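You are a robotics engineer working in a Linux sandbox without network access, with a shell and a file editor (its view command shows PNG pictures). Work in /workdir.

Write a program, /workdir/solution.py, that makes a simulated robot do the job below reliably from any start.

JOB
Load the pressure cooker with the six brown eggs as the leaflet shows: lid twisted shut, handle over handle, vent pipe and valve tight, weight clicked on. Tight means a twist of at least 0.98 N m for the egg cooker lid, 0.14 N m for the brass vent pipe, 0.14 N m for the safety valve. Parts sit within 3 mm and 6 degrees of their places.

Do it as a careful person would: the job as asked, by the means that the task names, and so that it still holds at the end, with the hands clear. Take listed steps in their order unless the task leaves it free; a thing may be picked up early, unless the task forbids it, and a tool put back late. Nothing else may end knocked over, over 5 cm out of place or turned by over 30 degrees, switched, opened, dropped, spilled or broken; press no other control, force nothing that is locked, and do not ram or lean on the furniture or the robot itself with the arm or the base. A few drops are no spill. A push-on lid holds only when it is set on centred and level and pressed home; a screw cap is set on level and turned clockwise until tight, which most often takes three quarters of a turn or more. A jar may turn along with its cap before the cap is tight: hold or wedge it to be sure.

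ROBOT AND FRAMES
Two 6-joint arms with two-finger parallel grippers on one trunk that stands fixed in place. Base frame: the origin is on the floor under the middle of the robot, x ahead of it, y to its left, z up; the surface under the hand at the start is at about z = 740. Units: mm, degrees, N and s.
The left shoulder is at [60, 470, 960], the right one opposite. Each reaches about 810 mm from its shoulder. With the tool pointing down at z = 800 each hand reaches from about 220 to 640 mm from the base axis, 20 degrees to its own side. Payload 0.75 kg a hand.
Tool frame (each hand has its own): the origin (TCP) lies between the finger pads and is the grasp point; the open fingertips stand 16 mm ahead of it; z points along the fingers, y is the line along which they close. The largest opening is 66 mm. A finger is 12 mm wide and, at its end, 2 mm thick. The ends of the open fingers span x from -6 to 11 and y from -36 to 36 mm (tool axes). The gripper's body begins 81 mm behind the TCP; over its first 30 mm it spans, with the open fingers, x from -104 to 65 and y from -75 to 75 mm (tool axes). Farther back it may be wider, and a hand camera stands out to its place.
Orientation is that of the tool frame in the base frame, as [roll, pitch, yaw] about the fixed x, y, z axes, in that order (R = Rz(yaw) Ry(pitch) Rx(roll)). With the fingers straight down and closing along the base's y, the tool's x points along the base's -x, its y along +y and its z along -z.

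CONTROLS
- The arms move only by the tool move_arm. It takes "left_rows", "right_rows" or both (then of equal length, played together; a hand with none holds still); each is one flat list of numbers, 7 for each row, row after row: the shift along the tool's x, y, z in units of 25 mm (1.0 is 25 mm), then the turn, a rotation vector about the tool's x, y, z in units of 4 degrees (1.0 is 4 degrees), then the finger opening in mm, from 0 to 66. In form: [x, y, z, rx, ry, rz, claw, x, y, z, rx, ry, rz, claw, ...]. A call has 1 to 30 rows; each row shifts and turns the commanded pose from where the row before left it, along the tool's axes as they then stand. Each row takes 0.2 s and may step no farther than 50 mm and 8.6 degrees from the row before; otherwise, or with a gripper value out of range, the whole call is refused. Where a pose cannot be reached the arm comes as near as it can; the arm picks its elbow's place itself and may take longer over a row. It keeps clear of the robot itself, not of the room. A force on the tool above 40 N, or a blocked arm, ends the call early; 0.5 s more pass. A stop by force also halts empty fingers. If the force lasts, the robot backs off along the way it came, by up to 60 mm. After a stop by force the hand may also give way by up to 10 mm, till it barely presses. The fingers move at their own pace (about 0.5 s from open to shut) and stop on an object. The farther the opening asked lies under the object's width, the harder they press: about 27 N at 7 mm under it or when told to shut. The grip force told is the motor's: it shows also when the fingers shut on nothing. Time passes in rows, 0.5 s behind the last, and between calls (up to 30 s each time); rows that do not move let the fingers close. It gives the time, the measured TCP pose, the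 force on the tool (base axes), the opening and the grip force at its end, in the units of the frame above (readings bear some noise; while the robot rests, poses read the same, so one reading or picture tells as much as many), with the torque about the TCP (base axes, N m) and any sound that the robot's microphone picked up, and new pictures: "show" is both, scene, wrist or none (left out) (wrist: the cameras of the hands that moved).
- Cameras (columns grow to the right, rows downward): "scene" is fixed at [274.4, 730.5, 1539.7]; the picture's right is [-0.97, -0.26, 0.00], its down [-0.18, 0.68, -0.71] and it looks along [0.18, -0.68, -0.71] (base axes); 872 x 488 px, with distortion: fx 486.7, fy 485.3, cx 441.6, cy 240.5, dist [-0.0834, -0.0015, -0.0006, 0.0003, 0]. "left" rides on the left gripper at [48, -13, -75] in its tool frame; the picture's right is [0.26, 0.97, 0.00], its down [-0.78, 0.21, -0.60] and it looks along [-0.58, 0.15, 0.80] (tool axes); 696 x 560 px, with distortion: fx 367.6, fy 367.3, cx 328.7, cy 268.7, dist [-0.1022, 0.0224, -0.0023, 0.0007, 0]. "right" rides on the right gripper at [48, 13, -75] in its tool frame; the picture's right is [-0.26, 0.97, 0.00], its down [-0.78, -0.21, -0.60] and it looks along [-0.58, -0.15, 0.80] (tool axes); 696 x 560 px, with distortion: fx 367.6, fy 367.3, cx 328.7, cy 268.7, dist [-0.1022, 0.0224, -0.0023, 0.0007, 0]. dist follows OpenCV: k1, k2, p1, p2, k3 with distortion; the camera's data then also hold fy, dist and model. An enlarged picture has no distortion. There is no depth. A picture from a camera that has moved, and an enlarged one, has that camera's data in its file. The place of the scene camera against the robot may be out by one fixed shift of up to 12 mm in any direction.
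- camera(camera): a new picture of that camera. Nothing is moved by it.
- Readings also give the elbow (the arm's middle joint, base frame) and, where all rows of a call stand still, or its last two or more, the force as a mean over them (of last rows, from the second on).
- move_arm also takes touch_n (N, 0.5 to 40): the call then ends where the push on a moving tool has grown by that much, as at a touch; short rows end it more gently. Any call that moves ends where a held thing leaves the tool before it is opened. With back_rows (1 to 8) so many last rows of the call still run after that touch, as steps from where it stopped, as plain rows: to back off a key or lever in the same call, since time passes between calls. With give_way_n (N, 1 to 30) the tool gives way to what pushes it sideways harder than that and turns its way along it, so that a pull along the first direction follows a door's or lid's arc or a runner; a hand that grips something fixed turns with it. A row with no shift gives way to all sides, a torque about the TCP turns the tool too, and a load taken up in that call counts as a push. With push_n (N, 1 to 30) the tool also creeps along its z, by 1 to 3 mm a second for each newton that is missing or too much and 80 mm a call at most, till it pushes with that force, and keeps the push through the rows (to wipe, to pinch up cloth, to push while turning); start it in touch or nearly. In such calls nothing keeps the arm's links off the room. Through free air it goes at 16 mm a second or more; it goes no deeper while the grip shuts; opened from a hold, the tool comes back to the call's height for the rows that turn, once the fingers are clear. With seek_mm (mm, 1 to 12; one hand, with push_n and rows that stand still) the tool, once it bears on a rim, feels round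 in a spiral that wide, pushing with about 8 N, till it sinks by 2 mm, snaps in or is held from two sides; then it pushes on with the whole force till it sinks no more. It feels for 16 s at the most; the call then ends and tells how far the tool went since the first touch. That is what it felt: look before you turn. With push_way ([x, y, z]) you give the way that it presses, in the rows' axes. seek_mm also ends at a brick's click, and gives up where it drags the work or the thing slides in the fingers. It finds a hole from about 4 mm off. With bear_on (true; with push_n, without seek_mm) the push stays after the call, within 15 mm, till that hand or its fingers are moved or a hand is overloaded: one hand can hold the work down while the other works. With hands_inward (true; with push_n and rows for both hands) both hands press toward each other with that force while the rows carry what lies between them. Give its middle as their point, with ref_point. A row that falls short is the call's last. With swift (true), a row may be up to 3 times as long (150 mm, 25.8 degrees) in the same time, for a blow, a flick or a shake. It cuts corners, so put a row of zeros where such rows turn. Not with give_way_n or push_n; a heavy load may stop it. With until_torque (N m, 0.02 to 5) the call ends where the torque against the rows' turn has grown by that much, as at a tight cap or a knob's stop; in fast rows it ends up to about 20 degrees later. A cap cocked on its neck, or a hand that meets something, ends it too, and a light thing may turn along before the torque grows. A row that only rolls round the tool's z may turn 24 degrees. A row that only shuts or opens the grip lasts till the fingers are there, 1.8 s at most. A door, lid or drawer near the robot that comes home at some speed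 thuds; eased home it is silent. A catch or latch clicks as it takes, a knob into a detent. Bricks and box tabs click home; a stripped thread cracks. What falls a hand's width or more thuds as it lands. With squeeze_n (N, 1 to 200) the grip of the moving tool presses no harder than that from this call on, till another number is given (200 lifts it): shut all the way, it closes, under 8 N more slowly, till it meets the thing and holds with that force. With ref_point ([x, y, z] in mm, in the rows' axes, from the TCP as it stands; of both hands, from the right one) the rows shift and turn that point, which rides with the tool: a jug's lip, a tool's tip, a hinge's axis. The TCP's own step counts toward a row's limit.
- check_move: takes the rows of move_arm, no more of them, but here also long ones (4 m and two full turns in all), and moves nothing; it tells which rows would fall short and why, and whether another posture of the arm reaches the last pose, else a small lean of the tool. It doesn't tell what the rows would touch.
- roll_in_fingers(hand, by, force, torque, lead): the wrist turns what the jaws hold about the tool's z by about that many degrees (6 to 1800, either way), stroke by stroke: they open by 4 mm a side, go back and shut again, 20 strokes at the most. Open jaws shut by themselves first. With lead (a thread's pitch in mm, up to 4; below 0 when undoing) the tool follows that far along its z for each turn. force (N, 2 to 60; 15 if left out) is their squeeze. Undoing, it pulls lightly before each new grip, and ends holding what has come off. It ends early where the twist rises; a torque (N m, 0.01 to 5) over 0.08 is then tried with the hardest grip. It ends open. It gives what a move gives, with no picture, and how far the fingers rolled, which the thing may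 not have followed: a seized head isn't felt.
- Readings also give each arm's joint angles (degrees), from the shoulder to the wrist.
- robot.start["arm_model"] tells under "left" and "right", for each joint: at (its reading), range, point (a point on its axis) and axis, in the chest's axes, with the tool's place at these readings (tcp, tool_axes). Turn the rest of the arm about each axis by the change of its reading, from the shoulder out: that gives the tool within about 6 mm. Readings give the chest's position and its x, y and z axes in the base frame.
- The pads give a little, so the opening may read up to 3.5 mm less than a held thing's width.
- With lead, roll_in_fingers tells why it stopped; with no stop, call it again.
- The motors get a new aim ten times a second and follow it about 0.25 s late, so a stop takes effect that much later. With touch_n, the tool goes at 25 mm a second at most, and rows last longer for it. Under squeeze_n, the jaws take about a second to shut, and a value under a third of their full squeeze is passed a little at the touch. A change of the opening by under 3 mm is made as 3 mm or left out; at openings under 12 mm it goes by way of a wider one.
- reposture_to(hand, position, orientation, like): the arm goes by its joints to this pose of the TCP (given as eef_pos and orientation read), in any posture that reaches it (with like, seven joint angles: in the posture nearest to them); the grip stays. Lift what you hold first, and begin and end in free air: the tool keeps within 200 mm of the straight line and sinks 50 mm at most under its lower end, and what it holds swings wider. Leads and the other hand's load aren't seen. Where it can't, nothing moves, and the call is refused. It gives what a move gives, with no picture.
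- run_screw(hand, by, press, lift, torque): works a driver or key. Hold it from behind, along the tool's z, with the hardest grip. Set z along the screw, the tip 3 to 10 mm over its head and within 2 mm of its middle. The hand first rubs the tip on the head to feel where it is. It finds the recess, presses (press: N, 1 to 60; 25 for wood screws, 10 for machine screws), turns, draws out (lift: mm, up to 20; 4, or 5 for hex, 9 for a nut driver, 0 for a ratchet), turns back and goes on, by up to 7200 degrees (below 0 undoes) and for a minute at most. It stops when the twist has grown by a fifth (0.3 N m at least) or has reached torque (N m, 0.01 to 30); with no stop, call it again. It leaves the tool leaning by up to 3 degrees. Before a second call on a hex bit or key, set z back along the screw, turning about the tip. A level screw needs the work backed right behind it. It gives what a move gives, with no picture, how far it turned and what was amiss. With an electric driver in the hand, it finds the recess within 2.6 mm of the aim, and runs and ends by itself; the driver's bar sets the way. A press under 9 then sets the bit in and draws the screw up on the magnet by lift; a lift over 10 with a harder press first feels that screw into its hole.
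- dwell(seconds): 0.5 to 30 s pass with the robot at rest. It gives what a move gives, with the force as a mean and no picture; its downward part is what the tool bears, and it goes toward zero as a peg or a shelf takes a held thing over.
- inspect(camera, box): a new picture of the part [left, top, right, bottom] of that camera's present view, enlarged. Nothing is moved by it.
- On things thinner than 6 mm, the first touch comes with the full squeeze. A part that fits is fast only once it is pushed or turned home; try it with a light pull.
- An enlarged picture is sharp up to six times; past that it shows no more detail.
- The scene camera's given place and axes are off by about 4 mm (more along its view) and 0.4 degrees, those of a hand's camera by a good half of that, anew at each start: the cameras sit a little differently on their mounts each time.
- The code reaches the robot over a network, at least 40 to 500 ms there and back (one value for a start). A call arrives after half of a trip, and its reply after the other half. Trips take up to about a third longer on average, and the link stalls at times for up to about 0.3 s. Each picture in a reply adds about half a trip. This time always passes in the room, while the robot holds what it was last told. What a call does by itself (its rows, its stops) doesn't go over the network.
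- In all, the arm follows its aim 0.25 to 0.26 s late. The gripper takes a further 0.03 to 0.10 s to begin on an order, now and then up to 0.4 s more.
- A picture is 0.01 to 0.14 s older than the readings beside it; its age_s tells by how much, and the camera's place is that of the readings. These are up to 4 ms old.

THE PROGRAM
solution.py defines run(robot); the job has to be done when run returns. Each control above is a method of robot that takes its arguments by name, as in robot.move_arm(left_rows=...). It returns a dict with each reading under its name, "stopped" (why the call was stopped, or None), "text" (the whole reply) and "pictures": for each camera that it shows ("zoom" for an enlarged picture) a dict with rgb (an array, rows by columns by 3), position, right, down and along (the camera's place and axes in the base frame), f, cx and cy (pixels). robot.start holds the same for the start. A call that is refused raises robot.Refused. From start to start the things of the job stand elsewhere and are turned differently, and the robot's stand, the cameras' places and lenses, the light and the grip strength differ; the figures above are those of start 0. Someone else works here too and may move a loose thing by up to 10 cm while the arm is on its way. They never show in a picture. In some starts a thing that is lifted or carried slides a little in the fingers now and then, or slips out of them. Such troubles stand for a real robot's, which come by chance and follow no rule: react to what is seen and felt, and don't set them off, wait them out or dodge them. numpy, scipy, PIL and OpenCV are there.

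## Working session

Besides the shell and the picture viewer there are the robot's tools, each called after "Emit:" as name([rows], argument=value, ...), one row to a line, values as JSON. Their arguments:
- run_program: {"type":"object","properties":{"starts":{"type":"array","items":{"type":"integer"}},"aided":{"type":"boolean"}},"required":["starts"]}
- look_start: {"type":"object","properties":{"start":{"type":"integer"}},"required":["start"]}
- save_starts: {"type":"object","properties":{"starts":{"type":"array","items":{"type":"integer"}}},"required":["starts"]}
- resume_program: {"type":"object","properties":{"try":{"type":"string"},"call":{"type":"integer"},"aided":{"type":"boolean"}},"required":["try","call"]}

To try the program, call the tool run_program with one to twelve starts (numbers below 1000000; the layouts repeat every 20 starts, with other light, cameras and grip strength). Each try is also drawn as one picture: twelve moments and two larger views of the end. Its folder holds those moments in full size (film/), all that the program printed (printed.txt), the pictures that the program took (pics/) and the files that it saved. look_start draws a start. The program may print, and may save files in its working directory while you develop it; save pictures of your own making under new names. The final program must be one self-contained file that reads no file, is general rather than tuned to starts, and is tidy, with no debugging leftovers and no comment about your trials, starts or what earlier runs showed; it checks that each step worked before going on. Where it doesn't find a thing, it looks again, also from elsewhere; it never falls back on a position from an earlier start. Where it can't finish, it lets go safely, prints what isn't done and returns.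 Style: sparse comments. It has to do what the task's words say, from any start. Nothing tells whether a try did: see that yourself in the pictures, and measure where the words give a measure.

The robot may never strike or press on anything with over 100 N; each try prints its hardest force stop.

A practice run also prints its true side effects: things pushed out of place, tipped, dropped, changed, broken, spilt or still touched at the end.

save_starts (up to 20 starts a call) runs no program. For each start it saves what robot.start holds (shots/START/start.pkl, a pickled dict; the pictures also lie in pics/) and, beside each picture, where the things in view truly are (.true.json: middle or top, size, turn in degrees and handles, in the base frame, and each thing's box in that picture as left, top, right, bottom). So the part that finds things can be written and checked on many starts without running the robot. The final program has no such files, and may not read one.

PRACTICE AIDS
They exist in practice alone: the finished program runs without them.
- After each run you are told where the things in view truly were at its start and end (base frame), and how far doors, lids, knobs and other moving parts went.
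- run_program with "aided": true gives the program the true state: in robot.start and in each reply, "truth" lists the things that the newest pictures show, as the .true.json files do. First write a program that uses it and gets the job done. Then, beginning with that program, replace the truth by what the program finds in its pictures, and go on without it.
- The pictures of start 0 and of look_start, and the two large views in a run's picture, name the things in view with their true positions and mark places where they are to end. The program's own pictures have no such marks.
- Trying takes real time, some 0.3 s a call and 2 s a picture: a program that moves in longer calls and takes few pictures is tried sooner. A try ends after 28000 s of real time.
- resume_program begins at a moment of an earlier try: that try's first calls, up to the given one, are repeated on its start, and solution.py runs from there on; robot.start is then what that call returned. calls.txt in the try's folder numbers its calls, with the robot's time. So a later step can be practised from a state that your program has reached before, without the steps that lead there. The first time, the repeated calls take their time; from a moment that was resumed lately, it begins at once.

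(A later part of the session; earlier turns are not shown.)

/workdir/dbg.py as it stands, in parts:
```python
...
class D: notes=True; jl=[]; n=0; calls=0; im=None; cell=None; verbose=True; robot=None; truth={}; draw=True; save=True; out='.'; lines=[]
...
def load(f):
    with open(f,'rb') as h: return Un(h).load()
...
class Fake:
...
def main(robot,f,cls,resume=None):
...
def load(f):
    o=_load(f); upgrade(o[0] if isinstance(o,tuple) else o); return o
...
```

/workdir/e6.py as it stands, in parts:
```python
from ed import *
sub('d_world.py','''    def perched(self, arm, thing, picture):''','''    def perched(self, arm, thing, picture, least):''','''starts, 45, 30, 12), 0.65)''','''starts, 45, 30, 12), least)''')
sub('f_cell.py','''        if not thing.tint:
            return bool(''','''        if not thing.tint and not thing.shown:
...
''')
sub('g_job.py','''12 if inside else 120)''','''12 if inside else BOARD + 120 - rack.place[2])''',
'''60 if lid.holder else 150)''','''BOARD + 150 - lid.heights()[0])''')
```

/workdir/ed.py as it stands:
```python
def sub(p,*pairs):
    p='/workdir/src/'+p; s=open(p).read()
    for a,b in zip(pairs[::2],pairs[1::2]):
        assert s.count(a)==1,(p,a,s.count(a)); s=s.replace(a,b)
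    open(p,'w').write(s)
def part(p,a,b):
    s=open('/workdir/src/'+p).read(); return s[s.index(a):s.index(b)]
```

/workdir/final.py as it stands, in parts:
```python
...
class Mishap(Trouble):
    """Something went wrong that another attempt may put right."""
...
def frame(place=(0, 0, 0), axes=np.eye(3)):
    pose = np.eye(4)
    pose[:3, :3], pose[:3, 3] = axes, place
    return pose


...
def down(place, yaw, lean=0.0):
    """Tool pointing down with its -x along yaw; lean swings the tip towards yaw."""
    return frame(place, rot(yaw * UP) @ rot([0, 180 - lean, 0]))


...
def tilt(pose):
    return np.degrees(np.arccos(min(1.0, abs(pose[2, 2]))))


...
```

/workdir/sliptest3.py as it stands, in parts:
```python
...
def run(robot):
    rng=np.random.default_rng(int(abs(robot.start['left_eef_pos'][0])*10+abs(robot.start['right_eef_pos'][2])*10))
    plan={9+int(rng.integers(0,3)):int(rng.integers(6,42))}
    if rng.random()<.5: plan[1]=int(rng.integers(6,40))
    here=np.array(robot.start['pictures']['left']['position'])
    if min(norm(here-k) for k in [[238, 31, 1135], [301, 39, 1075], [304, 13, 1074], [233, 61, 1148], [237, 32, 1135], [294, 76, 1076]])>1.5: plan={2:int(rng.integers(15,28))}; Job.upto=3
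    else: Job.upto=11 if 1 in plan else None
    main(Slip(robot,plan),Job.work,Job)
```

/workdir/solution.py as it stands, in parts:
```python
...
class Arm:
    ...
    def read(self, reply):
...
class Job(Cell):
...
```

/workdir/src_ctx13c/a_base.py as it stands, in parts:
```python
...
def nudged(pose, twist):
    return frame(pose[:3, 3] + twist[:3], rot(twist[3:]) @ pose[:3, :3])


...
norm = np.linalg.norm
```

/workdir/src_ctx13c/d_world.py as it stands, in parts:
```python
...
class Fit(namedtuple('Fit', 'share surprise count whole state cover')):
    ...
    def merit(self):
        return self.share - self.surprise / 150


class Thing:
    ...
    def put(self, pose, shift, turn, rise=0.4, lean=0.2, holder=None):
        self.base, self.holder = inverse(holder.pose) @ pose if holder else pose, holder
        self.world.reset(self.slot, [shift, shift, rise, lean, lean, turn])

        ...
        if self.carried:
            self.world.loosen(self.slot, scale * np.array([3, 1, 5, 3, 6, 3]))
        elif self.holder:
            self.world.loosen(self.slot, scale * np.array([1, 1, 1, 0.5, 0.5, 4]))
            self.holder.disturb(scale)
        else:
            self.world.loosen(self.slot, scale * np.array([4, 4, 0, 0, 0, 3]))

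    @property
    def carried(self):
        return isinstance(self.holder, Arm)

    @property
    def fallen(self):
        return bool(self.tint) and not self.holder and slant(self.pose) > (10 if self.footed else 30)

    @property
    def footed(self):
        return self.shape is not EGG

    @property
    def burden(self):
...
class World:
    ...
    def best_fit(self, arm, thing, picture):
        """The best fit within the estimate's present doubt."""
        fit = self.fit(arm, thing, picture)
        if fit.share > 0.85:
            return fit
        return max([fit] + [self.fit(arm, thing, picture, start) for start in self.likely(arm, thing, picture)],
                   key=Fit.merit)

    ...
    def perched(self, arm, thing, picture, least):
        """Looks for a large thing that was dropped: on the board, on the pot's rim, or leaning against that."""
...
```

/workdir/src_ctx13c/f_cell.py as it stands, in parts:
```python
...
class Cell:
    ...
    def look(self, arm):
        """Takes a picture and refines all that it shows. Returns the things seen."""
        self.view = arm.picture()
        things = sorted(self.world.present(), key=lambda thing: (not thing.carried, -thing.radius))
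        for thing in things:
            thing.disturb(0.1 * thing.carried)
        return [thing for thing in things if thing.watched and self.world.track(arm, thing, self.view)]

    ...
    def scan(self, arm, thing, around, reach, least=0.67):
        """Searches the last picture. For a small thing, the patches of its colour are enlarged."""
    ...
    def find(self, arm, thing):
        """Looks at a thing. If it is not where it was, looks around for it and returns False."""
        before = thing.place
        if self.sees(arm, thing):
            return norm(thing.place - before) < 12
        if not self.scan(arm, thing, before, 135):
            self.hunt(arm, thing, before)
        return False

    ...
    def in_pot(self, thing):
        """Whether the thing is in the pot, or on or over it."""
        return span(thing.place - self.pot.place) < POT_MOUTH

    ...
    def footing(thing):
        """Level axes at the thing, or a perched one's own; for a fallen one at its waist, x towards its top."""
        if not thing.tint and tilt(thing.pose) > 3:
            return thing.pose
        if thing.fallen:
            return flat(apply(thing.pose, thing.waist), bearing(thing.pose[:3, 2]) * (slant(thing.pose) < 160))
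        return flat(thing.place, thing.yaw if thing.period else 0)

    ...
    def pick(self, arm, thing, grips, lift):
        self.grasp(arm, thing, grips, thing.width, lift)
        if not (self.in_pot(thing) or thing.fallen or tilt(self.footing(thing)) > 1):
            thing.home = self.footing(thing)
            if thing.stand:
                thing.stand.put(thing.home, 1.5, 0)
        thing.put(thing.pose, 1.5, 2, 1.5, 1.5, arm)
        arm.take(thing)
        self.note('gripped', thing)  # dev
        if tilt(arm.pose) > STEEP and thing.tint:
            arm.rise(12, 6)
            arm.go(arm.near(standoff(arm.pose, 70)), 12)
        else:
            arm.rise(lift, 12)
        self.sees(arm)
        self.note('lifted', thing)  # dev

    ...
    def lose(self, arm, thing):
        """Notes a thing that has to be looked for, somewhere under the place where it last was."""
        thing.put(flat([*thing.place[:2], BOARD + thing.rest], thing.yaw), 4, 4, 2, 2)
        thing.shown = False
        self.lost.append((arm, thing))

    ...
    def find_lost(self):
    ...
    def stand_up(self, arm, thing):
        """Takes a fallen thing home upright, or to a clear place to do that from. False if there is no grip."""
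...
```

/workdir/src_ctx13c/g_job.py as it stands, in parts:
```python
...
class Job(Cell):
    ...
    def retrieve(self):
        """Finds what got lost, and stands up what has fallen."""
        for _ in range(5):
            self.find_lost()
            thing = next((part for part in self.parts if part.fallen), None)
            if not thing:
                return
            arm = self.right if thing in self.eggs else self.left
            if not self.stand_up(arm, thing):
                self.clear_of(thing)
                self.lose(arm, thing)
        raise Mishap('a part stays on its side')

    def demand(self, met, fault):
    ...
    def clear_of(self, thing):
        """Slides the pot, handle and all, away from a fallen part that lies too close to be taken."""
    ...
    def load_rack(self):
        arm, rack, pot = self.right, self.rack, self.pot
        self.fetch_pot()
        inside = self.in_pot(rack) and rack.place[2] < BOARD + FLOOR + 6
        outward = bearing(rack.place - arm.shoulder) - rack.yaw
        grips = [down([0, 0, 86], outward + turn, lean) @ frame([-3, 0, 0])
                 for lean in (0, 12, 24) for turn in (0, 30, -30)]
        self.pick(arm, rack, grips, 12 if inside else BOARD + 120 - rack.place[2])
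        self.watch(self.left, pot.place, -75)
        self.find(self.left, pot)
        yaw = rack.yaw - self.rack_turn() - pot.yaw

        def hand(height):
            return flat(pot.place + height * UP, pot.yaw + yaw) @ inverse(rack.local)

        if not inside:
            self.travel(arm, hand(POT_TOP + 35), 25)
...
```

```bash
cd /workdir; cat > e7.py <<'E'
from ed import *
sub('d_world.py', '''    @property
    def footed(self):''', '''    @property
    def askew(self):
        return not self.tint and tilt(self.pose) > 3

    @property
    def footed(self):''')
sub('f_cell.py', '''        if not self.scan(arm, thing, before, 135):
''', '''        if thing.askew:
            self.lose(arm, thing)
            raise Mishap(f'the {thing.name} has slid away')
        if not self.scan(arm, thing, before, 135):
''', '''        if not thing.tint and tilt(thing.pose) > 3:
            return thing.pose''', '''        if thing.askew:
            return thing.pose''',
"or a perched one's own;", "or its own if it is askew;",
"thing.fallen or tilt(self.footing(thing)) > 1):", "thing.fallen or thing.askew):")
sub('g_job.py', '''        grips = [down([0, 0, 86], outward + turn, lean) @ frame([-3, 0, 0])
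                 for lean in (0, 12, 24) for turn in (0, 30, -30)]
        self.pick(arm, rack, grips, 12''', '''        grips = [down([0, 0, 86], outward + turn, lean) @ frame([-3, 0, 0])
                 for turns in ((0, 30, -30), (60, -60, 90, -90)) for lean in (0, 12, 24, -12) for turn in turns]
        level = [grip for grip in grips if abs((self.footing(rack) @ grip)[2, 1]) < 0.2]
        self.pick(arm, rack, level, 12''')
E
python3 e7.py; python3 build.py; python3 lint.py; awk 'length>120' final.py; grep -n "DROP\|Again" runs/065_start7[13]/printed.txt | head; sed -n 56,72p runs/065_start71/calls.txt | cut -c1-150; ls runs/065_start71/look01[4-6].pkl
```

```text
once: ['run']
edges {'eye'}
attr never read set()
1964 lines
runs/065_start71/printed.txt:1:[59] DROP rack 2 at [527.9, -208.4, 962.6] [([543.0, -251.0, 838.0], 41)]
runs/065_start71/printed.txt:2:[60] Again: the rack slipped out
runs/065_start71/printed.txt:3:[107] Again: the hand does not get to the rack
runs/065_start71/printed.txt:4:[149] Again: the hand does not get to the rack
runs/065_start71/printed.txt:5:[167] Again: the grip on the rack missed
runs/065_start73/printed.txt:1:[60] DROP rack 2 at [543.9, -232.7, 957.2] [([557.0, -261.0, 839.0], 40)]
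runs/065_start73/printed.txt:2:[61] Again: the rack slipped out
56 82.0 s move_arm
57 82.2 s camera
58 84.2 s move_arm
59 85.2 s move_arm
60 85.3 s camera
61 86.4 s move_arm
62 87.8 s move_arm
63 89.4 s move_arm
64 92.0 s move_arm
65 92.8 s move_arm
66 94.0 s move_arm
67 97.3 s move_arm
68 99.7 s move_arm
69 99.8 s camera
70 102.6 s camera
71 105.0 s move_arm
72 107.9 s move_arm
runs/065_start71/look014.pkl
runs/065_start71/look015.pkl
runs/065_start71/look016.pkl
```

```bash
cd /workdir; python3 - <<'E'
s=open('sliptest3.py').read()
a=s.index("    here=np.array"); b=s.index("    main(Slip")
s=s[:a]+"    plan={2:int(rng.integers(15,28))}; Job.upto=3\n"+s[b:]
open('sliptest4.py','w').write(s)
E
cp sliptest4.py solution.py
```

```text
(no output)
```

Emit:
run_program(starts=[71,73,76,77,63,64,67,69], aided=true)

```text
start 71: the program ran to its end; ended at 217 s after 173 calls; force stops 0; side effects: none; picture: runs/066_start71/film.png
truly, at the start (base frame, mm): egg rack middle [570.0, -275.0, 797.0], turned -90.0 degrees; brown egg middle [433.0, -270.0, 785.0], turned -90.0 degrees; brown egg middle [433.0, -335.0, 785.0], turned -90.0 degrees; brown egg middle [433.0, -400.0, 785.0], turned -90.0 degrees; brown egg middle [371.0, -270.0, 785.0], turned -90.0 degrees; brown egg middle [371.0, -335.0, 785.0], turned -90.0 degrees; brown egg middle [371.0, -400.0, 785.0], turned -90.0 degrees; egg cooker lid middle [502.0, 236.0, 779.0], turned -55.0 degrees; brass vent pipe middle [380.0, 370.0, 777.0], turned -90.0 degrees; safety valve middle [380.0, 305.0, 768.0], turned -90.0 degrees; whistle weight middle [380.0, 240.0, 770.0], turned -90.0 degrees; egg cooker pot middle [508.0, -51.0, 802.0], turned -50.0 degrees; cooker parts board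 middle [500.0, -20.0, 754.0], turned -90.0 degrees
truly, at the end (base frame, mm): egg rack middle [446.0, -102.0, 801.0], turned -113.0 degrees; brown egg middle [424.0, -155.0, 791.0], turned 13.0 degrees; brown egg middle [433.0, -335.0, 785.0], turned -90.0 degrees; brown egg middle [433.0, -400.0, 785.0], turned -90.0 degrees; brown egg middle [371.0, -270.0, 785.0], turned -90.0 degrees; brown egg middle [371.0, -335.0, 785.0], turned -90.0 degrees; brown egg middle [371.0, -400.0, 785.0], turned -90.0 degrees; egg cooker lid middle [502.0, 236.0, 779.0], turned -55.0 degrees; brass vent pipe middle [380.0, 370.0, 777.0], turned -90.0 degrees; safety valve middle [380.0, 305.0, 768.0], turned -90.0 degrees; whistle weight middle [380.0, 240.0, 770.0], turned -90.0 degrees; egg cooker pot middle [407.0, -131.0, 802.0], turned -51.0 degrees
[59] DROP rack 2 at [529.5, -210.3, 962.0] [([568.0, -239.0, 797.0], 0)]
[60] Again: the rack slipped out
step 2 done at t=160/160 attempt 1
step 3 done at t=206/206 attempt 0
calls 173 looks 32 cpu 19 wall 224

start 73: the program ran to its end; ended at 226 s after 171 calls; force stops 0; side effects: none; picture: runs/066_start73/film.png
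truly, at the start (base frame, mm): egg rack middle [570.0, -275.0, 797.0], turned -90.0 degrees; brown egg middle [433.0, -270.0, 785.0], turned -90.0 degrees; brown egg middle [433.0, -335.0, 785.0], turned -90.0 degrees; brown egg middle [433.0, -400.0, 785.0], turned -90.0 degrees; brown egg middle [371.0, -270.0, 785.0], turned -90.0 degrees; brown egg middle [371.0, -335.0, 785.0], turned -90.0 degrees; brown egg middle [371.0, -400.0, 785.0], turned -90.0 degrees; egg cooker lid middle [502.0, 236.0, 779.0], turned -55.0 degrees; brass vent pipe middle [380.0, 370.0, 777.0], turned -90.0 degrees; safety valve middle [380.0, 305.0, 768.0], turned -90.0 degrees; whistle weight middle [380.0, 240.0, 770.0], turned -90.0 degrees; egg cooker pot middle [508.0, -51.0, 802.0], turned -50.0 degrees; cooker parts board middle [500.0, -20.0, 754.0], turned -90.0 degrees
truly, at the end (base frame, mm): egg rack middle [447.0, -112.0, 801.0], turned -104.0 degrees; brown egg middle [433.0, -168.0, 791.0], turned 41.0 degrees; brown egg middle [433.0, -335.0, 785.0], turned -90.0 degrees; brown egg middle [433.0, -400.0, 785.0], turned -90.0 degrees; brown egg middle [371.0, -270.0, 785.0], turned -90.0 degrees; brown egg middle [371.0, -335.0, 785.0], turned -90.0 degrees; brown egg middle [371.0, -400.0, 785.0], turned -90.0 degrees; egg cooker lid middle [502.0, 236.0, 779.0], turned -55.0 degrees; brass vent pipe middle [380.0, 370.0, 777.0], turned -90.0 degrees; safety valve middle [380.0, 305.0, 768.0], turned -90.0 degrees; egg cooker pot middle [413.0, -147.0, 802.0], turned -44.0 degrees
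[61] DROP rack 2 at [544.6, -235.5, 957.5] [([559.0, -261.0, 797.0], 0)]
[62] Again: the rack slipped out
step 2 done at t=167/167 attempt 1
step 3 done at t=214/214 attempt 0
calls 171 looks 32 cpu 20 wall 228

start 76: the program ran to its end; ended at 268 s after 182 calls; force stops 0; side effects: none; picture: runs/066_start76/film.png
truly, at the start (base frame, mm): egg rack middle [570.0, -275.0, 797.0], turned -90.0 degrees; brown egg middle [433.0, -270.0, 785.0], turned -90.0 degrees; brown egg middle [433.0, -335.0, 785.0], turned -90.0 degrees; brown egg middle [433.0, -400.0, 785.0], turned -90.0 degrees; brown egg middle [371.0, -270.0, 785.0], turned -90.0 degrees; brown egg middle [371.0, -335.0, 785.0], turned -90.0 degrees; brown egg middle [371.0, -400.0, 785.0], turned -90.0 degrees; egg cooker lid middle [502.0, 236.0, 779.0], turned -55.0 degrees; brass vent pipe middle [380.0, 370.0, 777.0], turned -90.0 degrees; safety valve middle [380.0, 305.0, 768.0], turned -90.0 degrees; whistle weight middle [380.0, 240.0, 770.0], turned -90.0 degrees; egg cooker pot middle [508.0, -51.0, 802.0], turned -50.0 degrees; cooker parts board middle [500.0, -20.0, 754.0], turned -90.0 degrees
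truly, at the end (base frame, mm): egg rack middle [451.0, -110.0, 801.0], turned -103.0 degrees; brown egg middle [438.0, -167.0, 791.0], turned 40.0 degrees; brown egg middle [433.0, -335.0, 785.0], turned -90.0 degrees; brown egg middle [433.0, -400.0, 785.0], turned -90.0 degrees; brown egg middle [371.0, -270.0, 785.0], turned -90.0 degrees; brown egg middle [371.0, -335.0, 785.0], turned -90.0 degrees; brown egg middle [371.0, -400.0, 785.0], turned -90.0 degrees; egg cooker lid middle [502.0, 236.0, 779.0], turned -55.0 degrees; brass vent pipe middle [380.0, 370.0, 777.0], turned -90.0 degrees; safety valve middle [380.0, 305.0, 768.0], turned -90.0 degrees; whistle weight middle [380.0, 240.0, 770.0], turned -90.0 degrees; egg cooker pot middle [417.0, -147.0, 802.0], turned -43.0 degrees
[61] DROP rack 2 at [481.3, -144.8, 968.1] [([493.0, -175.0, 882.0], 0)]
[62] Again: the rack slipped out
step 2 done at t=194/194 attempt 1
step 3 done at t=254/254 attempt 0
calls 182 looks 32 cpu 19 wall 270

start 77: the program ran to its end; ended at 168 s after 105 calls; force stops 0; side effects: none; picture: runs/066_start77/film.png
truly, at the start (base frame, mm): egg rack middle [570.0, -275.0, 797.0], turned -90.0 degrees; brown egg middle [433.0, -270.0, 785.0], turned -90.0 degrees; brown egg middle [433.0, -335.0, 785.0], turned -90.0 degrees; brown egg middle [433.0, -400.0, 785.0], turned -90.0 degrees; brown egg middle [371.0, -270.0, 785.0], turned -90.0 degrees; brown egg middle [371.0, -335.0, 785.0], turned -90.0 degrees; brown egg middle [371.0, -400.0, 785.0], turned -90.0 degrees; egg cooker lid middle [502.0, 236.0, 779.0], turned -55.0 degrees; brass vent pipe middle [380.0, 370.0, 777.0], turned -90.0 degrees; safety valve middle [380.0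, 305.0, 768.0], turned -90.0 degrees; whistle weight middle [380.0, 240.0, 770.0], turned -90.0 degrees; egg cooker pot middle [508.0, -51.0, 802.0], turned -50.0 degrees; cooker parts board middle [500.0, -20.0, 754.0], turned -90.0 degrees
truly, at the end (base frame, mm): egg rack middle [562.0, -234.0, 834.0], turned -99.0 degrees; brown egg middle [433.0, -270.0, 785.0], turned -90.0 degrees; brown egg middle [433.0, -335.0, 785.0], turned -90.0 degrees; brown egg middle [433.0, -400.0, 785.0], turned -90.0 degrees; brown egg middle [371.0, -270.0, 785.0], turned -90.0 degrees; brown egg middle [371.0, -335.0, 785.0], turned -90.0 degrees; brown egg middle [371.0, -400.0, 785.0], turned -90.0 degrees; egg cooker lid middle [502.0, 236.0, 779.0], turned -55.0 degrees; brass vent pipe middle [380.0, 370.0, 777.0], turned -90.0 degrees; safety valve middle [380.0, 305.0, 768.0], turned -90.0 degrees; whistle weight middle [380.0, 240.0, 770.0], turned -90.0 degrees; egg cooker pot middle [411.0, -151.0, 802.0], turned -43.0 degrees
[61] DROP rack 2 at [516.9, -197.6, 961.2] [([562.0, -234.0, 834.0], 43)]
[62] Again: the rack slipped out
[81] Again: there is no way to take the rack
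[85] Again: there is no way to take the rack
[89] Again: there is no way to take the rack
[93] Again: there is no way to take the rack
[97] Again: there is no way to take the rack
[101] Again: there is no way to take the rack
[101] Stopped: too many attempts. Not done: the rack into the pot, egg 1 into the rack
calls 105 looks 20 cpu 22 wall 162

start 63: the program ran to its end; ended at 220 s after 163 calls; force stops 0; side effects: none; picture: runs/066_start63/film.png
truly, at the start (base frame, mm): egg rack middle [570.0, -275.0, 797.0], turned -90.0 degrees; brown egg middle [433.0, -270.0, 785.0], turned -90.0 degrees; brown egg middle [433.0, -335.0, 785.0], turned -90.0 degrees; brown egg middle [433.0, -400.0, 785.0], turned -90.0 degrees; brown egg middle [371.0, -270.0, 785.0], turned -90.0 degrees; brown egg middle [371.0, -335.0, 785.0], turned -90.0 degrees; brown egg middle [371.0, -400.0, 785.0], turned -90.0 degrees; egg cooker lid middle [502.0, 236.0, 779.0], turned -55.0 degrees; brass vent pipe middle [380.0, 370.0, 777.0], turned -90.0 degrees; safety valve middle [380.0, 305.0, 768.0], turned -90.0 degrees; whistle weight middle [380.0, 240.0, 770.0], turned -90.0 degrees; egg cooker pot middle [508.0, -51.0, 802.0], turned -50.0 degrees; cooker parts board middle [500.0, -20.0, 754.0], turned -90.0 degrees
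truly, at the end (base frame, mm): egg rack middle [440.0, -113.0, 801.0], turned -106.0 degrees; brown egg middle [433.0, -335.0, 785.0], turned -90.0 degrees; brown egg middle [433.0, -400.0, 785.0], turned -90.0 degrees; brown egg middle [371.0, -270.0, 785.0], turned -90.0 degrees; brown egg middle [371.0, -335.0, 785.0], turned -90.0 degrees; brown egg middle [371.0, -400.0, 785.0], turned -90.0 degrees; egg cooker lid middle [502.0, 236.0, 779.0], turned -55.0 degrees; brass vent pipe middle [380.0, 370.0, 777.0], turned -90.0 degrees; safety valve middle [380.0, 305.0, 768.0], turned -90.0 degrees; whistle weight middle [380.0, 240.0, 770.0], turned -90.0 degrees; egg cooker pot middle [405.0, -145.0, 802.0], turned -46.0 degrees
[63] DROP rack 2 at [442.9, -114.1, 964.4] [([441.0, -108.0, 801.0], 0)]
[64] Again: the rack slipped out
step 2 done at t=154/154 attempt 1
step 3 done at t=208/208 attempt 0
calls 163 looks 31 cpu 18 wall 229

start 64: the program ran to its end; ended at 179 s after 112 calls; force stops 0; side effects: none; picture: runs/066_start64/film.png
truly, at the start (base frame, mm): egg rack middle [570.0, -275.0, 797.0], turned -90.0 degrees; brown egg middle [433.0, -270.0, 785.0], turned -90.0 degrees; brown egg middle [433.0, -335.0, 785.0], turned -90.0 degrees; brown egg middle [433.0, -400.0, 785.0], turned -90.0 degrees; brown egg middle [371.0, -270.0, 785.0], turned -90.0 degrees; brown egg middle [371.0, -335.0, 785.0], turned -90.0 degrees; brown egg middle [371.0, -400.0, 785.0], turned -90.0 degrees; egg cooker lid middle [502.0, 237.0, 779.0], turned -55.0 degrees; brass vent pipe middle [380.0, 370.0, 777.0], turned -90.0 degrees; safety valve middle [380.0, 305.0, 768.0], turned -90.0 degrees; whistle weight middle [380.0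, 240.0, 770.0], turned -90.0 degrees; egg cooker pot middle [508.0, -51.0, 802.0], turned -50.0 degrees; cooker parts board middle [500.0, -20.0, 754.0], turned -90.0 degrees
truly, at the end (base frame, mm): egg rack middle [561.0, -241.0, 834.0], turned -96.0 degrees; brown egg middle [433.0, -335.0, 785.0], turned -90.0 degrees; brown egg middle [433.0, -400.0, 785.0], turned -90.0 degrees; brown egg middle [371.0, -270.0, 785.0], turned -90.0 degrees; brown egg middle [371.0, -335.0, 785.0], turned -90.0 degrees; brown egg middle [371.0, -400.0, 785.0], turned -90.0 degrees; egg cooker lid middle [502.0, 237.0, 779.0], turned -55.0 degrees; brass vent pipe middle [380.0, 370.0, 777.0], turned -90.0 degrees; safety valve middle [380.0, 305.0, 768.0], turned -90.0 degrees; whistle weight middle [380.0, 240.0, 770.0], turned -90.0 degrees; egg cooker pot middle [413.0, -149.0, 802.0], turned -45.0 degrees
[61] DROP rack 2 at [516.7, -200.3, 962.4] [([561.0, -241.0, 834.0], 43)]
[62] Again: the rack slipped out
[88] Again: there is no way to take the rack
[92] Again: there is no way to take the rack
[96] Again: there is no way to take the rack
[100] Again: there is no way to take the rack
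[104] Again: there is no way to take the rack
[108] Again: there is no way to take the rack
[108] Stopped: too many attempts. Not done: the rack into the pot, egg 1 into the rack
calls 112 looks 23 cpu 28 wall 178

start 67: the program ran to its end; ended at 197 s after 160 calls; force stops 0; side effects: none; picture: runs/066_start67/film.png
truly, at the start (base frame, mm): egg rack middle [570.0, -275.0, 797.0], turned -90.0 degrees; brown egg middle [433.0, -270.0, 785.0], turned -90.0 degrees; brown egg middle [433.0, -335.0, 785.0], turned -90.0 degrees; brown egg middle [433.0, -400.0, 785.0], turned -90.0 degrees; brown egg middle [371.0, -270.0, 785.0], turned -90.0 degrees; brown egg middle [371.0, -335.0, 785.0], turned -90.0 degrees; brown egg middle [371.0, -400.0, 785.0], turned -90.0 degrees; egg cooker lid middle [502.0, 236.0, 779.0], turned -55.0 degrees; brass vent pipe middle [380.0, 370.0, 777.0], turned -90.0 degrees; safety valve middle [380.0, 305.0, 768.0], turned -90.0 degrees; whistle weight middle [380.0, 240.0, 770.0], turned -90.0 degrees; egg cooker pot middle [508.0, -51.0, 802.0], turned -50.0 degrees; cooker parts board middle [500.0, -20.0, 754.0], turned -90.0 degrees
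truly, at the end (base frame, mm): egg rack middle [443.0, -114.0, 801.0], turned -106.0 degrees; brown egg middle [427.0, -169.0, 791.0], turned 41.0 degrees; brown egg middle [433.0, -335.0, 785.0], turned -90.0 degrees; brown egg middle [433.0, -400.0, 785.0], turned -90.0 degrees; brown egg middle [371.0, -270.0, 785.0], turned -90.0 degrees; brown egg middle [371.0, -335.0, 785.0], turned -90.0 degrees; brown egg middle [371.0, -400.0, 785.0], turned -90.0 degrees; egg cooker lid middle [502.0, 236.0, 779.0], turned -55.0 degrees; brass vent pipe middle [380.0, 370.0, 777.0], turned -90.0 degrees; safety valve middle [380.0, 305.0, 768.0], turned -90.0 degrees; whistle weight middle [380.0, 240.0, 770.0], turned -90.0 degrees; egg cooker pot middle [408.0, -147.0, 802.0], turned -46.0 degrees
[61] DROP rack 2 at [444.4, -112.5, 974.8] [([444.0, -114.0, 801.0], 0)]
[62] Again: the rack slipped out
step 2 done at t=136/136 attempt 1
step 3 done at t=186/186 attempt 0
calls 160 looks 29 cpu 18 wall 202

start 69: the program ran to its end; ended at 206 s after 105 calls; force stops 0; side effects: none; picture: runs/066_start69/film.png
truly, at the start (base frame, mm): egg rack middle [570.0, -275.0, 797.0], turned -90.0 degrees; brown egg middle [433.0, -270.0, 785.0], turned -90.0 degrees; brown egg middle [433.0, -335.0, 785.0], turned -90.0 degrees; brown egg middle [433.0, -400.0, 785.0], turned -90.0 degrees; brown egg middle [371.0, -270.0, 785.0], turned -90.0 degrees; brown egg middle [371.0, -335.0, 785.0], turned -90.0 degrees; brown egg middle [371.0, -400.0, 785.0], turned -90.0 degrees; egg cooker lid middle [502.0, 236.0, 779.0], turned -55.0 degrees; brass vent pipe middle [380.0, 370.0, 777.0], turned -90.0 degrees; safety valve middle [380.0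, 305.0, 768.0], turned -90.0 degrees; whistle weight middle [380.0, 240.0, 770.0], turned -90.0 degrees; egg cooker pot middle [508.0, -51.0, 802.0], turned -50.0 degrees; cooker parts board middle [500.0, -20.0, 754.0], turned -90.0 degrees
truly, at the end (base frame, mm): egg rack middle [546.0, -236.0, 836.0], turned -119.0 degrees; brown egg middle [433.0, -270.0, 785.0], turned -90.0 degrees; brown egg middle [433.0, -335.0, 785.0], turned -90.0 degrees; brown egg middle [433.0, -400.0, 785.0], turned -90.0 degrees; brown egg middle [371.0, -270.0, 785.0], turned -90.0 degrees; brown egg middle [371.0, -335.0, 785.0], turned -90.0 degrees; brown egg middle [371.0, -400.0, 785.0], turned -90.0 degrees; egg cooker lid middle [502.0, 236.0, 779.0], turned -55.0 degrees; brass vent pipe middle [380.0, 370.0, 777.0], turned -90.0 degrees; safety valve middle [380.0, 305.0, 768.0], turned -90.0 degrees; egg cooker pot middle [416.0, -148.0, 802.0], turned -44.0 degrees
[61] DROP rack 2 at [491.7, -163.3, 965.4] [([546.0, -236.0, 836.0], 46)]
[62] Again: the rack slipped out
[81] Again: there is no way to take the rack
[85] Again: there is no way to take the rack
[89] Again: there is no way to take the rack
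[93] Again: there is no way to take the rack
[97] Again: there is no way to take the rack
[101] Again: there is no way to take the rack
[101] Stopped: too many attempts. Not done: the rack into the pot, egg 1 into the rack
calls 105 looks 20 cpu 22 wall 181
```

```bash
cd /workdir; cat > e8.py <<'E'
from ed import *
sub('g_job.py', part('g_job.py','''        """Finds what got lost, and stands up''','''        raise Mishap('a part stays on its side')'''),
'''        """Finds what got lost, and stands up what has fallen."""
        for _ in range(5):
            self.find_lost()
            leaning = [self.rack] * (self.rack.askew and not self.in_pot(self.rack))
            thing = next(iter(leaning + [part for part in self.parts if part.fallen]), None)
            if not thing:
                return
            arm = self.right if thing in (self.rack, *self.eggs) else self.left
            if leaning or not self.stand_up(arm, thing):
                self.clear_of(thing)
                self.lose(arm, thing)
''')
sub('d_world.py','''        return not self.tint and tilt(self.pose) > 3''','''        return not self.tint and bool(tilt(self.pose) > 3)''')
E
python3 e8.py; python3 build.py; python3 lint.py
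for s in 77 64 69; do grep -n "look 1[5-7]\|NOTE found\|DROP" runs/066_start$s/log.txt | cut -c1-160; done; sed -n 58,76p runs/066_start77/calls.txt
```

```text
once: ['run']
edges {'eye'}
attr never read set()
1965 lines
72:  look 15 [58] left at [ 362.5  164.8 1016.5]
75:[61] DROP rack 2 at [516.9, -197.6, 961.2] [([562.0, -234.0, 834.0], 43)]
85:  look 16 [71] right at [ 467.8 -225.8 1004.6]
88:  look 17 [73] right at [ 521.3 -243.1 1008.8]
99:   NOTE found: rack est [ 529.4 -213.9  801. ] yaw 329.4 tilt 43.2 [ 32.8 -21.5] | true [ 562. -234.  718.] yaw 261 tilt 43 z [718.0, 950.0] 
72:  look 15 [58] left at [ 372.5  160.4 1018.1]
75:[61] DROP rack 2 at [516.7, -200.3, 962.4] [([561.0, -241.0, 834.0], 43)]
85:  look 16 [71] right at [ 470.6 -236.7 1006.2]
88:  look 17 [73] right at [ 522.  -256.2 1009.3]
108:   NOTE found: rack est [ 578.9 -257.6  807.2] yaw 334.4 tilt 44.6 [40.2 -0.6] | true [ 561. -241.  719.] yaw 264 tilt 43 z [719.0, 950.0] 
72:  look 15 [58] left at [ 368.6  166.5 1018.2]
75:[61] DROP rack 2 at [491.7, -163.3, 965.4] [([546.0, -236.0, 836.0], 46)]
85:  look 16 [71] right at [ 443.2 -191.9 1007.2]
88:  look 17 [73] right at [ 498.2 -211.  1009.3]
99:   NOTE found: rack est [ 522.3 -205.9  803.7] yaw 311.5 tilt 46.4 [ 25.5 -32.7] | true [ 546. -236.  717.] yaw 241 tilt 46 z [717.0, 955.0] 
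58 86.7 s camera
59 88.1 s move_arm
60 90.0 s move_arm
61 91.0 s move_arm
62 91.2 s camera
63 92.3 s move_arm
64 93.7 s move_arm
65 95.5 s move_arm
66 98.4 s move_arm
67 99.2 s move_arm
68 100.5 s move_arm
69 103.7 s move_arm
70 106.2 s move_arm
71 106.3 s camera
72 112.0 s move_arm
73 112.2 s camera
74 120.2 s move_arm
75 120.3 s camera
76 125.9 s move_arm
```

```bash
cd /workdir; sed -n 84,112p runs/066_start64/log.txt | cut -c1-260; sed -n 84,100p runs/066_start77/log.txt | cut -c1-260; sed -n 84,100p runs/066_start69/log.txt | cut -c1-260
```

```text
   [70] r n9 at [ 470.6 -236.7 1006.2] lag [-0.9  2.6  3.8  0.8 -0.4 -0. ] F [-8.2 -6.3 -3.3] M [0.04, -0.04, -0.12] gap 66.0
  look 16 [71] right at [ 470.6 -236.7 1006.2]
     pot 0.79/0/148 [ 446.9 -119.   752. ] 224.5; egg 0.85/0/35; egg 0.89/0/55; S:NO rack 0.38/0/215 [ 533.4 -229.4  811.7] 31.9 t42.5 axis [0.54, -0.41, 0.74] merits [0.36, 0.3, 0.3, 0.26, 0.26]
   [72] r n12 at [ 522.  -256.2 1009.3] lag [-0.2 -2.1  0.7 -0.2 -0.2  0.3] F [-12.6  -5.6  -4.3] M [-0.01, -0.07, -0.08] gap 66.0
  look 17 [73] right at [ 522.  -256.2 1009.3]
     lid 0.85/1/110 [554.2 264.3 752.1] 214.3; pot 0.64/0/248 [ 446.6 -118.8  752. ] 224.6; egg 0.91/0/90; egg 0.82/0/91; S:NO rack 0.47/0/231 [ 536.3 -232.7  802.9] 31.1 t38.4 axis [0.51, -0.35, 0.78] merits [0.46, 0.39, 0.37, 0.35, 0.33]
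   [74] r n24 at [ 477.4 -176.4 1010.2] lag [-2.5 -0.6 -0.3  0.5  0.4 -0.3] F [-3.4 -3.  -0.6] M [0.03, 0.0, 0.09] gap 66.0
  look 18 [75] right at [ 477.4 -176.4 1010.2]
     pot 0.81/0/151 [ 446.6 -118.8  752. ] 224.6; egg 0.86/0/90; egg 0.91/0/76; egg 0.90/0/90; egg 0.84/0/90; egg 0.86/0/37; egg 0.87/0/91; S:NO rack 0.49/0/185 [ 534.2 -226.   805.9] 39.9 t42.4 axis [0.54, -0.41, 0.74] merits [0.42, 0.27, 0.27, 0.25, 0.24]
   [76] r n12 at [ 378.7 -284.9 1009.8] lag [ 4.4  1.1  0.1 -0.6  0.   0.4] F [6.6 6.  1.7] M [-0.1, 0.02, -0.07] gap 66.0
  look 19 [77] right at [ 378.7 -284.9 1009.8]
     pot 0.78/0/232 [ 446.5 -118.9  752. ] 224.6; egg 0.93/1/90; egg 0.94/0/90; egg 0.94/0/90; egg 0.93/0/90; egg 0.93/0/90; egg 0.92/0/66; S:NO rack 0.69/0/121 [ 568.9 -201.5  819.5] 45.9 t45.2 axis [0.71, -0.01, 0.71] merits [0.65, 0.44, 0.39, 0.39, 0.38]
   [78] r n24 at [ 539.6 -223.4 1008.1] lag [-1.3 -0.2  2.   0.4 -0.3 -0. ] F [-12.8  -7.9  -4.6] M [0.01, -0.06, -0.09] gap 66.0
  look 20 [79] right at [ 539.6 -223.4 1008.1]
     lid 0.59/1/26 [554.2 264.2 752. ] 214.3; pot 0.68/1/278 [ 446.5 -118.8  752. ] 224.6; egg 0.82/1/60; egg 0.88/0/60; NO egg 0.34/0/61; egg 0.88/0/90; egg 0.61/0/38; S:NO rack 0.95/0/218 [ 532.5 -230.6  801.1] 32.1 t42.6 axis [0.57, -0.36, 0.74] merits [0.7
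   [81] r n47 at [ 515.5 -179.9 1008.9] lag [-1.9 -0.1  1.  -0.1  0.2 -0.1] F [11.1  6.8  2.9] M [0.03, 0.06, 0.13] gap 66.0
  look 21 [82] right at [ 515.5 -179.9 1008.9]
     pot 0.72/1/134 [ 446.6 -118.6  751.9] 224.6; egg 0.82/0/91; egg 0.89/0/90; egg 0.61/0/90; egg 0.82/0/90; egg 0.90/0/90; S:NO rack 0.67/0/209 [ 533.2 -230.3  802.2] 32.4 t42.6 axis [0.56, -0.37, 0.74] merits [0.55, 0.42, 0.3, 0.29, 0.27]
   [83] r n24 at [ 526.9 -199.8 1011.4] lag [ 0.2 -1.1 -1.5 -0.  -0.   0.2] F [-7.9 -4.1 -2. ] M [0.04, -0.05, -0.1] gap 66.0
  look 22 [84] right at [ 526.9 -199.8 1011.4]
     pot 0.69/0/106 [ 446.6 -118.6  752. ] 224.6; S:NO rack 0.44/0/190 [ 532.4 -230.8  804.8] 31.4 t42.4 axis [0.55, -0.4, 0.74] merits [0.41, 0.33, 0.3, 0.24, 0.24]
   [85] r n7 at [ 324.7 -293.1 1058. ] lag [ 5.3  3.2  2.  -0.5  0.6 -0.2] F [5.5 3.5 1.9] M [0.05, -0.07, 0.1] gap 66.0
  look 23 [86] right at [ 324.7 -293.1 1058. ]
     pot 0.85/1/192 [ 446.6 -118.7  752. ] 224.7; egg 0.85/0/90; egg 0.92/0/90; egg 0.94/0/90; egg 0.94/0/90; egg 0.94/0/90; egg 0.94/0/90; S:rack 0.64/0/98 [ 578.9 -257.6  807.2] 34.4 t44.6 axis [0.7, -0.01, 0.71] merits [0.67, 0.65, 0.58, 0.51, 0.5]
   NOTE found: rack est [ 578.9 -257.6  807.2] yaw 334.4 tilt 44.6 [40.2 -0.6] | true [ 561. -241.  719.] yaw 264 tilt 43 z [719.0, 950.0] 
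   [88] r n4 at [ 256.7 -400.2 1060.4] lag [ 3.3  0.2 -0.4 -0.2  0.4 -0.3] F [4.2 3.1 3.3] M [-0.04, -0.09, -0.1] gap 66.0
Again: there is no way to take the rack
   [90] r fingers 66 {} gap 66.0 force 0.0 at [ 256.2 -400.3 1060.1]
   [92] l fingers 66 {} gap 66.0 force 0.0 at [ 257.9  404.  1060.6]
   [70] r n9 at [ 467.8 -225.8 1004.6] lag [ 0.3  2.7  5.5  0.4 -0.6 -0.2] F [-9.  -5.5 -3.4] M [0.0, -0.06, -0.07] gap 66.0
  look 16 [71] right at [ 467.8 -225.8 1004.6]
     pot 0.71/0/137 [ 438.3 -112.8  752. ] 226.8; egg 0.89/0/49; egg 0.81/0/25; S:NO rack 0.33/0/215 [ 533.7 -213.6  805.3] 31.7 t40.6 axis [0.5, -0.42, 0.76] merits [0.36, 0.32, 0.3, 0.28, 0.27]
   [72] r n12 at [ 521.3 -243.1 1008.8] lag [-0.7 -3.3  1.2  0.1 -0.3  0.2] F [-12.1  -4.7  -4.5] M [-0.01, -0.07, -0.08] gap 66.0
  look 17 [73] right at [ 521.3 -243.1 1008.8]
     lid 0.78/1/110 [541.  272.5 752. ] 215.5; pot 0.65/0/240 [ 438.  -112.8  752. ] 226.8; egg 0.91/0/90; egg 0.93/0/90; S:NO rack 0.47/0/234 [ 532.4 -214.   806.5] 30.2 t43.5 axis [0.53, -0.43, 0.73] merits [0.46, 0.41, 0.37, 0.36, 0.31]
   [74] r n24 at [ 472.  -163.7 1011.5] lag [ 0.1 -2.3 -1.6 -0.1  0.2 -0.2] F [-4.4 -4.5 -1.4] M [-0.05, 0.08, 0.11] gap 66.0
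  look 18 [75] right at [ 472.  -163.7 1011.5]
     pot 0.77/0/156 [ 438.  -112.8  752. ] 226.8; egg 0.74/0/91; egg 0.83/0/90; egg 0.88/0/90; egg 0.90/0/54; egg 0.79/0/90; S:NO rack 0.46/0/184 [ 531.1 -209.7  806.3] 33.8 t42.7 axis [0.54, -0.41, 0.74] merits [0.45, 0.32, 0.21, 0.21, 0.2]
   [76] r n12 at [ 379.7 -277.7 1009.1] lag [ 2.9  2.7  0.8 -0.1  0.1  0.3] F [6.3 3.9 1.6] M [0.04, -0.02, -0.09] gap 66.0
  look 19 [77] right at [ 379.7 -277.7 1009.1]
     pot 0.81/0/234 [ 437.9 -112.8  752. ] 226.8; egg 0.94/0/90; egg 0.92/0/90; egg 0.93/1/91; egg 0.94/0/90; egg 0.90/0/53; egg 0.85/0/90; S:NO rack 0.61/0/122 [ 566.2 -182.6  819.2] 40.9 t45.8 axis [0.72, 0.0, 0.7] merits [0.71, 0.67, 0.41, 0.38, 0.37]
   [78] r n24 at [ 530.6 -214.9 1007. ] lag [-1.1  0.1  2.9 -0.1 -0.5 -0.1] F [-13.4  -7.1  -5.2] M [-0.01, -0.07, -0.1] gap 66.0
  look 20 [79] right at [ 530.6 -214.9 1007. ]
     pot 0.71/0/281 [ 437.9 -112.8  752. ] 226.8; NO egg 0.46/0/57; egg 0.86/0/57; egg 0.89/0/51; egg 0.82/0/91; S:rack 0.96/0/205 [ 529.4 -213.9  801. ] 29.4 t43.2 axis [0.57, -0.38, 0.73] merits [0.96, 0.95, 0.53, 0.53, 0.45]
   NOTE found: rack est [ 529.4 -213.9  801. ] yaw 329.4 tilt 43.2 [ 32.8 -21.5] | true [ 562. -234.  718.] yaw 261 tilt 43 z [718.0, 950.0] 
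   [81] r n29 at [ 256.2 -400.2 1061.5] lag [ 4.   0.2 -1.4 -0.2  0.9 -0.2] F [3.8 2.5 3.1] M [0.05, -0.04, 0.1] gap 66.0
   [70] r n9 at [ 443.2 -191.9 1007.2] lag [ 0.4 -1.   2.8  0.5 -0.3 -0.2] F [-8.7 -6.7 -2.9] M [0.0, -0.04, -0.08] gap 65.9
  look 16 [71] right at [ 443.2 -191.9 1007.2]
     pot 0.76/1/166 [ 445.2 -111.5  751.8] 226.4; egg 0.85/0/34; egg 0.85/0/62; S:NO rack 0.33/0/196 [ 528.8 -209.8  810. ] 28.1 t42.3 axis [0.34, -0.58, 0.74] merits [0.34, 0.22, 0.22, 0.22, 0.21]
   [72] r n12 at [ 498.2 -211.  1009.3] lag [-0.5 -0.6  0.7 -0.  -0.2  0.1] F [-12.2  -6.6  -4.7] M [-0.01, -0.06, -0.12] gap 65.9
  look 17 [73] right at [ 498.2 -211.  1009.3]
     lid 0.82/2/111 [541.6 272.8 752. ] 215.6; pot 0.71/1/278 [ 444.9 -111.1  751.9] 226.6; egg 0.63/1/37; egg 0.87/0/40; S:NO rack 0.40/0/196 [ 523.  -214.7  802.8] 5.0 t38.4 axis [0.45, -0.43, 0.78] merits [0.42, 0.41, 0.4, 0.39, 0.37]
   [74] r n24 at [ 443.3 -135.7 1009.5] lag [-0.6  0.2  0.3  0.3  0.2 -0.1] F [-10.   -9.7  -4.9] M [0.0, -0.07, 0.09] gap 65.9
  look 18 [75] right at [ 443.3 -135.7 1009.5]
     pot 0.86/1/191 [ 445.1 -110.9  751.9] 226.5; egg 0.83/0/78; egg 0.84/0/90; egg 0.86/0/90; egg 0.80/0/60; S:NO rack 0.26/0/187 [ 445.7 -115.6  802.7] 31.6 t34.8 axis [-0.3, 0.48, 0.82] merits [0.26, 0.25, 0.23, 0.23, 0.22]
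   [76] r n12 at [ 361.9 -251.7 1009.7] lag [ 0.9  0.4  0.3 -0.4  0.4  0.5] F [6.6 5.1 0.9] M [-0.08, 0.03, -0.1] gap 65.9
  look 19 [77] right at [ 361.9 -251.7 1009.7]
     pot 0.75/1/248 [ 445.1 -110.5  751.8] 226.5; egg 0.92/0/90; egg 0.82/0/90; egg 0.91/0/90; egg 0.92/0/90; egg 0.93/0/90; egg 0.90/0/56; S:NO rack 0.31/0/97 [ 551.3 -113.   814.2] 56.4 t41.5 axis [0.63, 0.22, 0.75] merits [0.33, 0.3, 0.29, 0.27, 0.26]
   [78] r n24 at [ 510.9 -174.6 1009. ] lag [-0.4 -0.5  0.7 -0.1 -0.2 -0.2] F [-14.3  -8.9  -6.6] M [0.02, -0.06, -0.08] gap 65.9
  look 20 [79] right at [ 510.9 -174.6 1009. ]
     lid 0.50/1/30 [542.  273.4 752. ] 215.6; pot 0.71/1/288 [ 445.2 -110.4  751.8] 226.5; egg 0.94/0/90; egg 0.90/0/90; NO egg 0.49/0/57; egg 0.80/0/50; S:rack 0.89/0/161 [ 522.3 -205.9  803.7] 11.5 t46.4 axis [0.45, -0.57, 0.69] merits [0.84, 0.79, 0.38, 0.3
   NOTE found: rack est [ 522.3 -205.9  803.7] yaw 311.5 tilt 46.4 [ 25.5 -32.7] | true [ 546. -236.  717.] yaw 241 tilt 46 z [717.0, 955.0] 
   [81] r n30 at [ 257.  -400.3 1059.1] lag [ 3.2  0.4  0.8 -0.4  0.6 -0.3] F [4.5 1.9 2.5] M [0.06, -0.05, 0.08] gap 65.9
```

```bash
cd /workdir; cat > t44.py <<'E'
from dbg import *
import sys,multiprocessing as mp
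TR={64:(532.5,-230.6,801.1),77:(529.4,-213.9,801),69:(522.3,-205.9,803.7)}
def job(a):
    s,n=a
    try: c,side,r=load(f'runs/066_start{s}/look{n:03d}.pkl')
    except FileNotFoundError: return ''
    D.cell=c; D.draw=False; D.verbose=False
    arm=getattr(c,side); arm.robot=Fake(r); c.look(arm); w=c.world; t=c.rack
    before=(t.base,t.holder,w.state.copy(),w.cover.copy())
    t0=time.process_time()
    ok=w.perched(arm,t,c.view,0.74)
    out=f'{s} {n} ok {ok} {time.process_time()-t0:.0f}s '
    for m,p in sorted(w.fitted,key=lambda x:-x[0])[:3]:
        t0=time.process_time(); out+=f'| {m:.2f} e{norm(p[:3,3]-TR[s]):.0f} ->'
        for k in range(2):
            t.put(p,6,5,6,4); f=w.best_fit(arm,t,c.view)
            if f.count: p=nudged(p,f.state[t.slot])
            out+=f' {f.merit():.2f}/{f.whole:.2f} e{norm(p[:3,3]-TR[s]):.0f}'
    return out
with mp.Pool(6) as P:
    for o in P.map(job,[(s,n) for s in TR for n in range(16,24)]): 
        if o: print(o)
E
nproc; OMP_NUM_THREADS=1 timeout 550 python3 t44.py
```

```text
2
64 16 ok False 2s | 0.36 e12 -> 0.81/1.00 e1 0.86/1.00 e1| 0.30 e16 -> 0.36/0.98 e10 0.78/1.00 e2| 0.30 e9 -> 0.81/1.00 e1 0.86/1.00 e1
64 17 ok False 2s | 0.46 e5 -> 0.93/0.95 e1 0.94/0.95 e1| 0.39 e9 -> 0.92/0.95 e0 0.94/0.95 e1| 0.37 e10 -> 0.92/0.95 e1 0.94/0.95 e1
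64 18 ok False 2s | 0.42 e9 -> 0.81/0.98 e1 0.83/0.97 e2| 0.27 e9 -> 0.79/0.97 e3 0.85/0.97 e2| 0.27 e113 -> 0.35/0.61 e112 0.32/0.59 e114
64 19 ok False 2s | 0.65 e50 -> 0.67/1.00 e54 0.73/1.00 e55| 0.44 e10 -> 0.76/1.00 e3 0.78/1.00 e1| 0.39 e81 -> 0.71/1.00 e84 0.71/1.00 e88
64 20 ok False 2s | 0.73 e2 -> 0.95/0.87 e0 0.95/0.87 e0| 0.60 e5 -> 0.94/0.87 e0 0.95/0.87 e0| 0.47 e7 -> 0.93/0.86 e0 0.95/0.87 e0
64 21 ok False 2s | 0.55 e5 -> 0.89/0.92 e1 0.88/0.92 e0| 0.42 e9 -> 0.85/0.93 e1 0.88/0.93 e0| 0.30 e10 -> 0.85/0.93 e1 0.87/0.93 e0
64 22 ok False 2s | 0.41 e6 -> 0.85/0.84 e0 0.87/0.84 e1| 0.33 e11 -> 0.78/0.84 e1 0.86/0.84 e1| 0.30 e18 -> 0.70/0.84 e2 0.88/0.84 e1
64 23 ok False 1s | 0.67 e52 -> 0.69/0.98 e52 0.67/0.98 e52| 0.65 e45 -> 0.69/0.94 e46 0.69/0.94 e46| 0.58 e50 -> 0.61/0.79 e50 0.63/0.77 e50
77 16 ok False 2s | 0.36 e7 -> 0.82/1.00 e1 0.83/1.00 e1| 0.32 e9 -> 0.81/1.00 e1 0.83/1.00 e1| 0.30 e13 -> 0.78/1.00 e0 0.83/1.00 e1
77 17 ok False 2s | 0.46 e8 -> 0.93/0.96 e0 0.95/0.96 e0| 0.41 e7 -> 0.92/0.96 e1 0.95/0.96 e0| 0.37 e7 -> 0.90/0.95 e1 0.95/0.96 e0
77 18 ok False 2s | 0.45 e8 -> 0.79/0.96 e1 0.82/0.95 e3| 0.32 e12 -> 0.77/0.96 e1 0.79/0.95 e3| 0.21 e122 -> 0.32/0.51 e121 0.32/0.51 e122
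77 19 ok False 1s | 0.71 e51 -> 0.65/1.00 e53 0.67/1.00 e54| 0.67 e44 -> 0.69/1.00 e45 0.69/1.00 e46| 0.41 e51 -> 0.69/1.00 e53 0.67/0.93 e64
77 20 ok True 2s | 0.96 e0 -> 0.96/0.83 e0 0.96/0.83 e0| 0.95 e0 -> 0.96/0.83 e0 0.96/0.83 e0| 0.53 e4 -> 0.96/0.82 e0 0.96/0.83 e0
69 16 ok False 2s | 0.34 e10 -> 0.77/0.93 e2 0.86/0.93 e2| 0.22 e119 -> 0.23/0.86 e119 0.23/0.86 e119| 0.22 e119 -> 0.22/0.81 e118 0.21/0.85 e119
69 17 ok False 2s | 0.42 e10 -> 0.80/0.85 e2 0.89/0.85 e1| 0.41 e7 -> 0.87/0.85 e2 0.89/0.85 e1| 0.40 e10 -> 0.87/0.85 e2 0.89/0.85 e1
69 18 ok False 2s | 0.26 e119 -> 0.27/0.73 e117 0.27/0.71 e117| 0.25 e119 -> 0.25/0.72 e119 0.27/0.68 e120| 0.23 e127 -> 0.27/0.58 e129 0.27/0.57 e129
69 19 ok False 2s | 0.33 e96 -> 0.38/0.85 e105 0.46/0.71 e105| 0.30 e121 -> 0.40/0.58 e123 0.38/0.58 e123| 0.29 e117 -> 0.35/0.60 e117 0.35/0.59 e117
69 20 ok True 2s | 0.84 e0 -> 0.89/0.65 e0 0.88/0.65 e0| 0.79 e0 -> 0.87/0.65 e0 0.88/0.66 e0| 0.38 e11 -> 0.84/0.66 e1 0.88/0.65 e0/workdir/core.py:560: RuntimeWarning: Mean of empty slice.
  whole = min(whole, shown[telling].mean())
numpy/_core/_methods.py:144: RuntimeWarning: invalid value encountered in scalar divide
  ret = ret.dtype.type(ret / rcount)
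```

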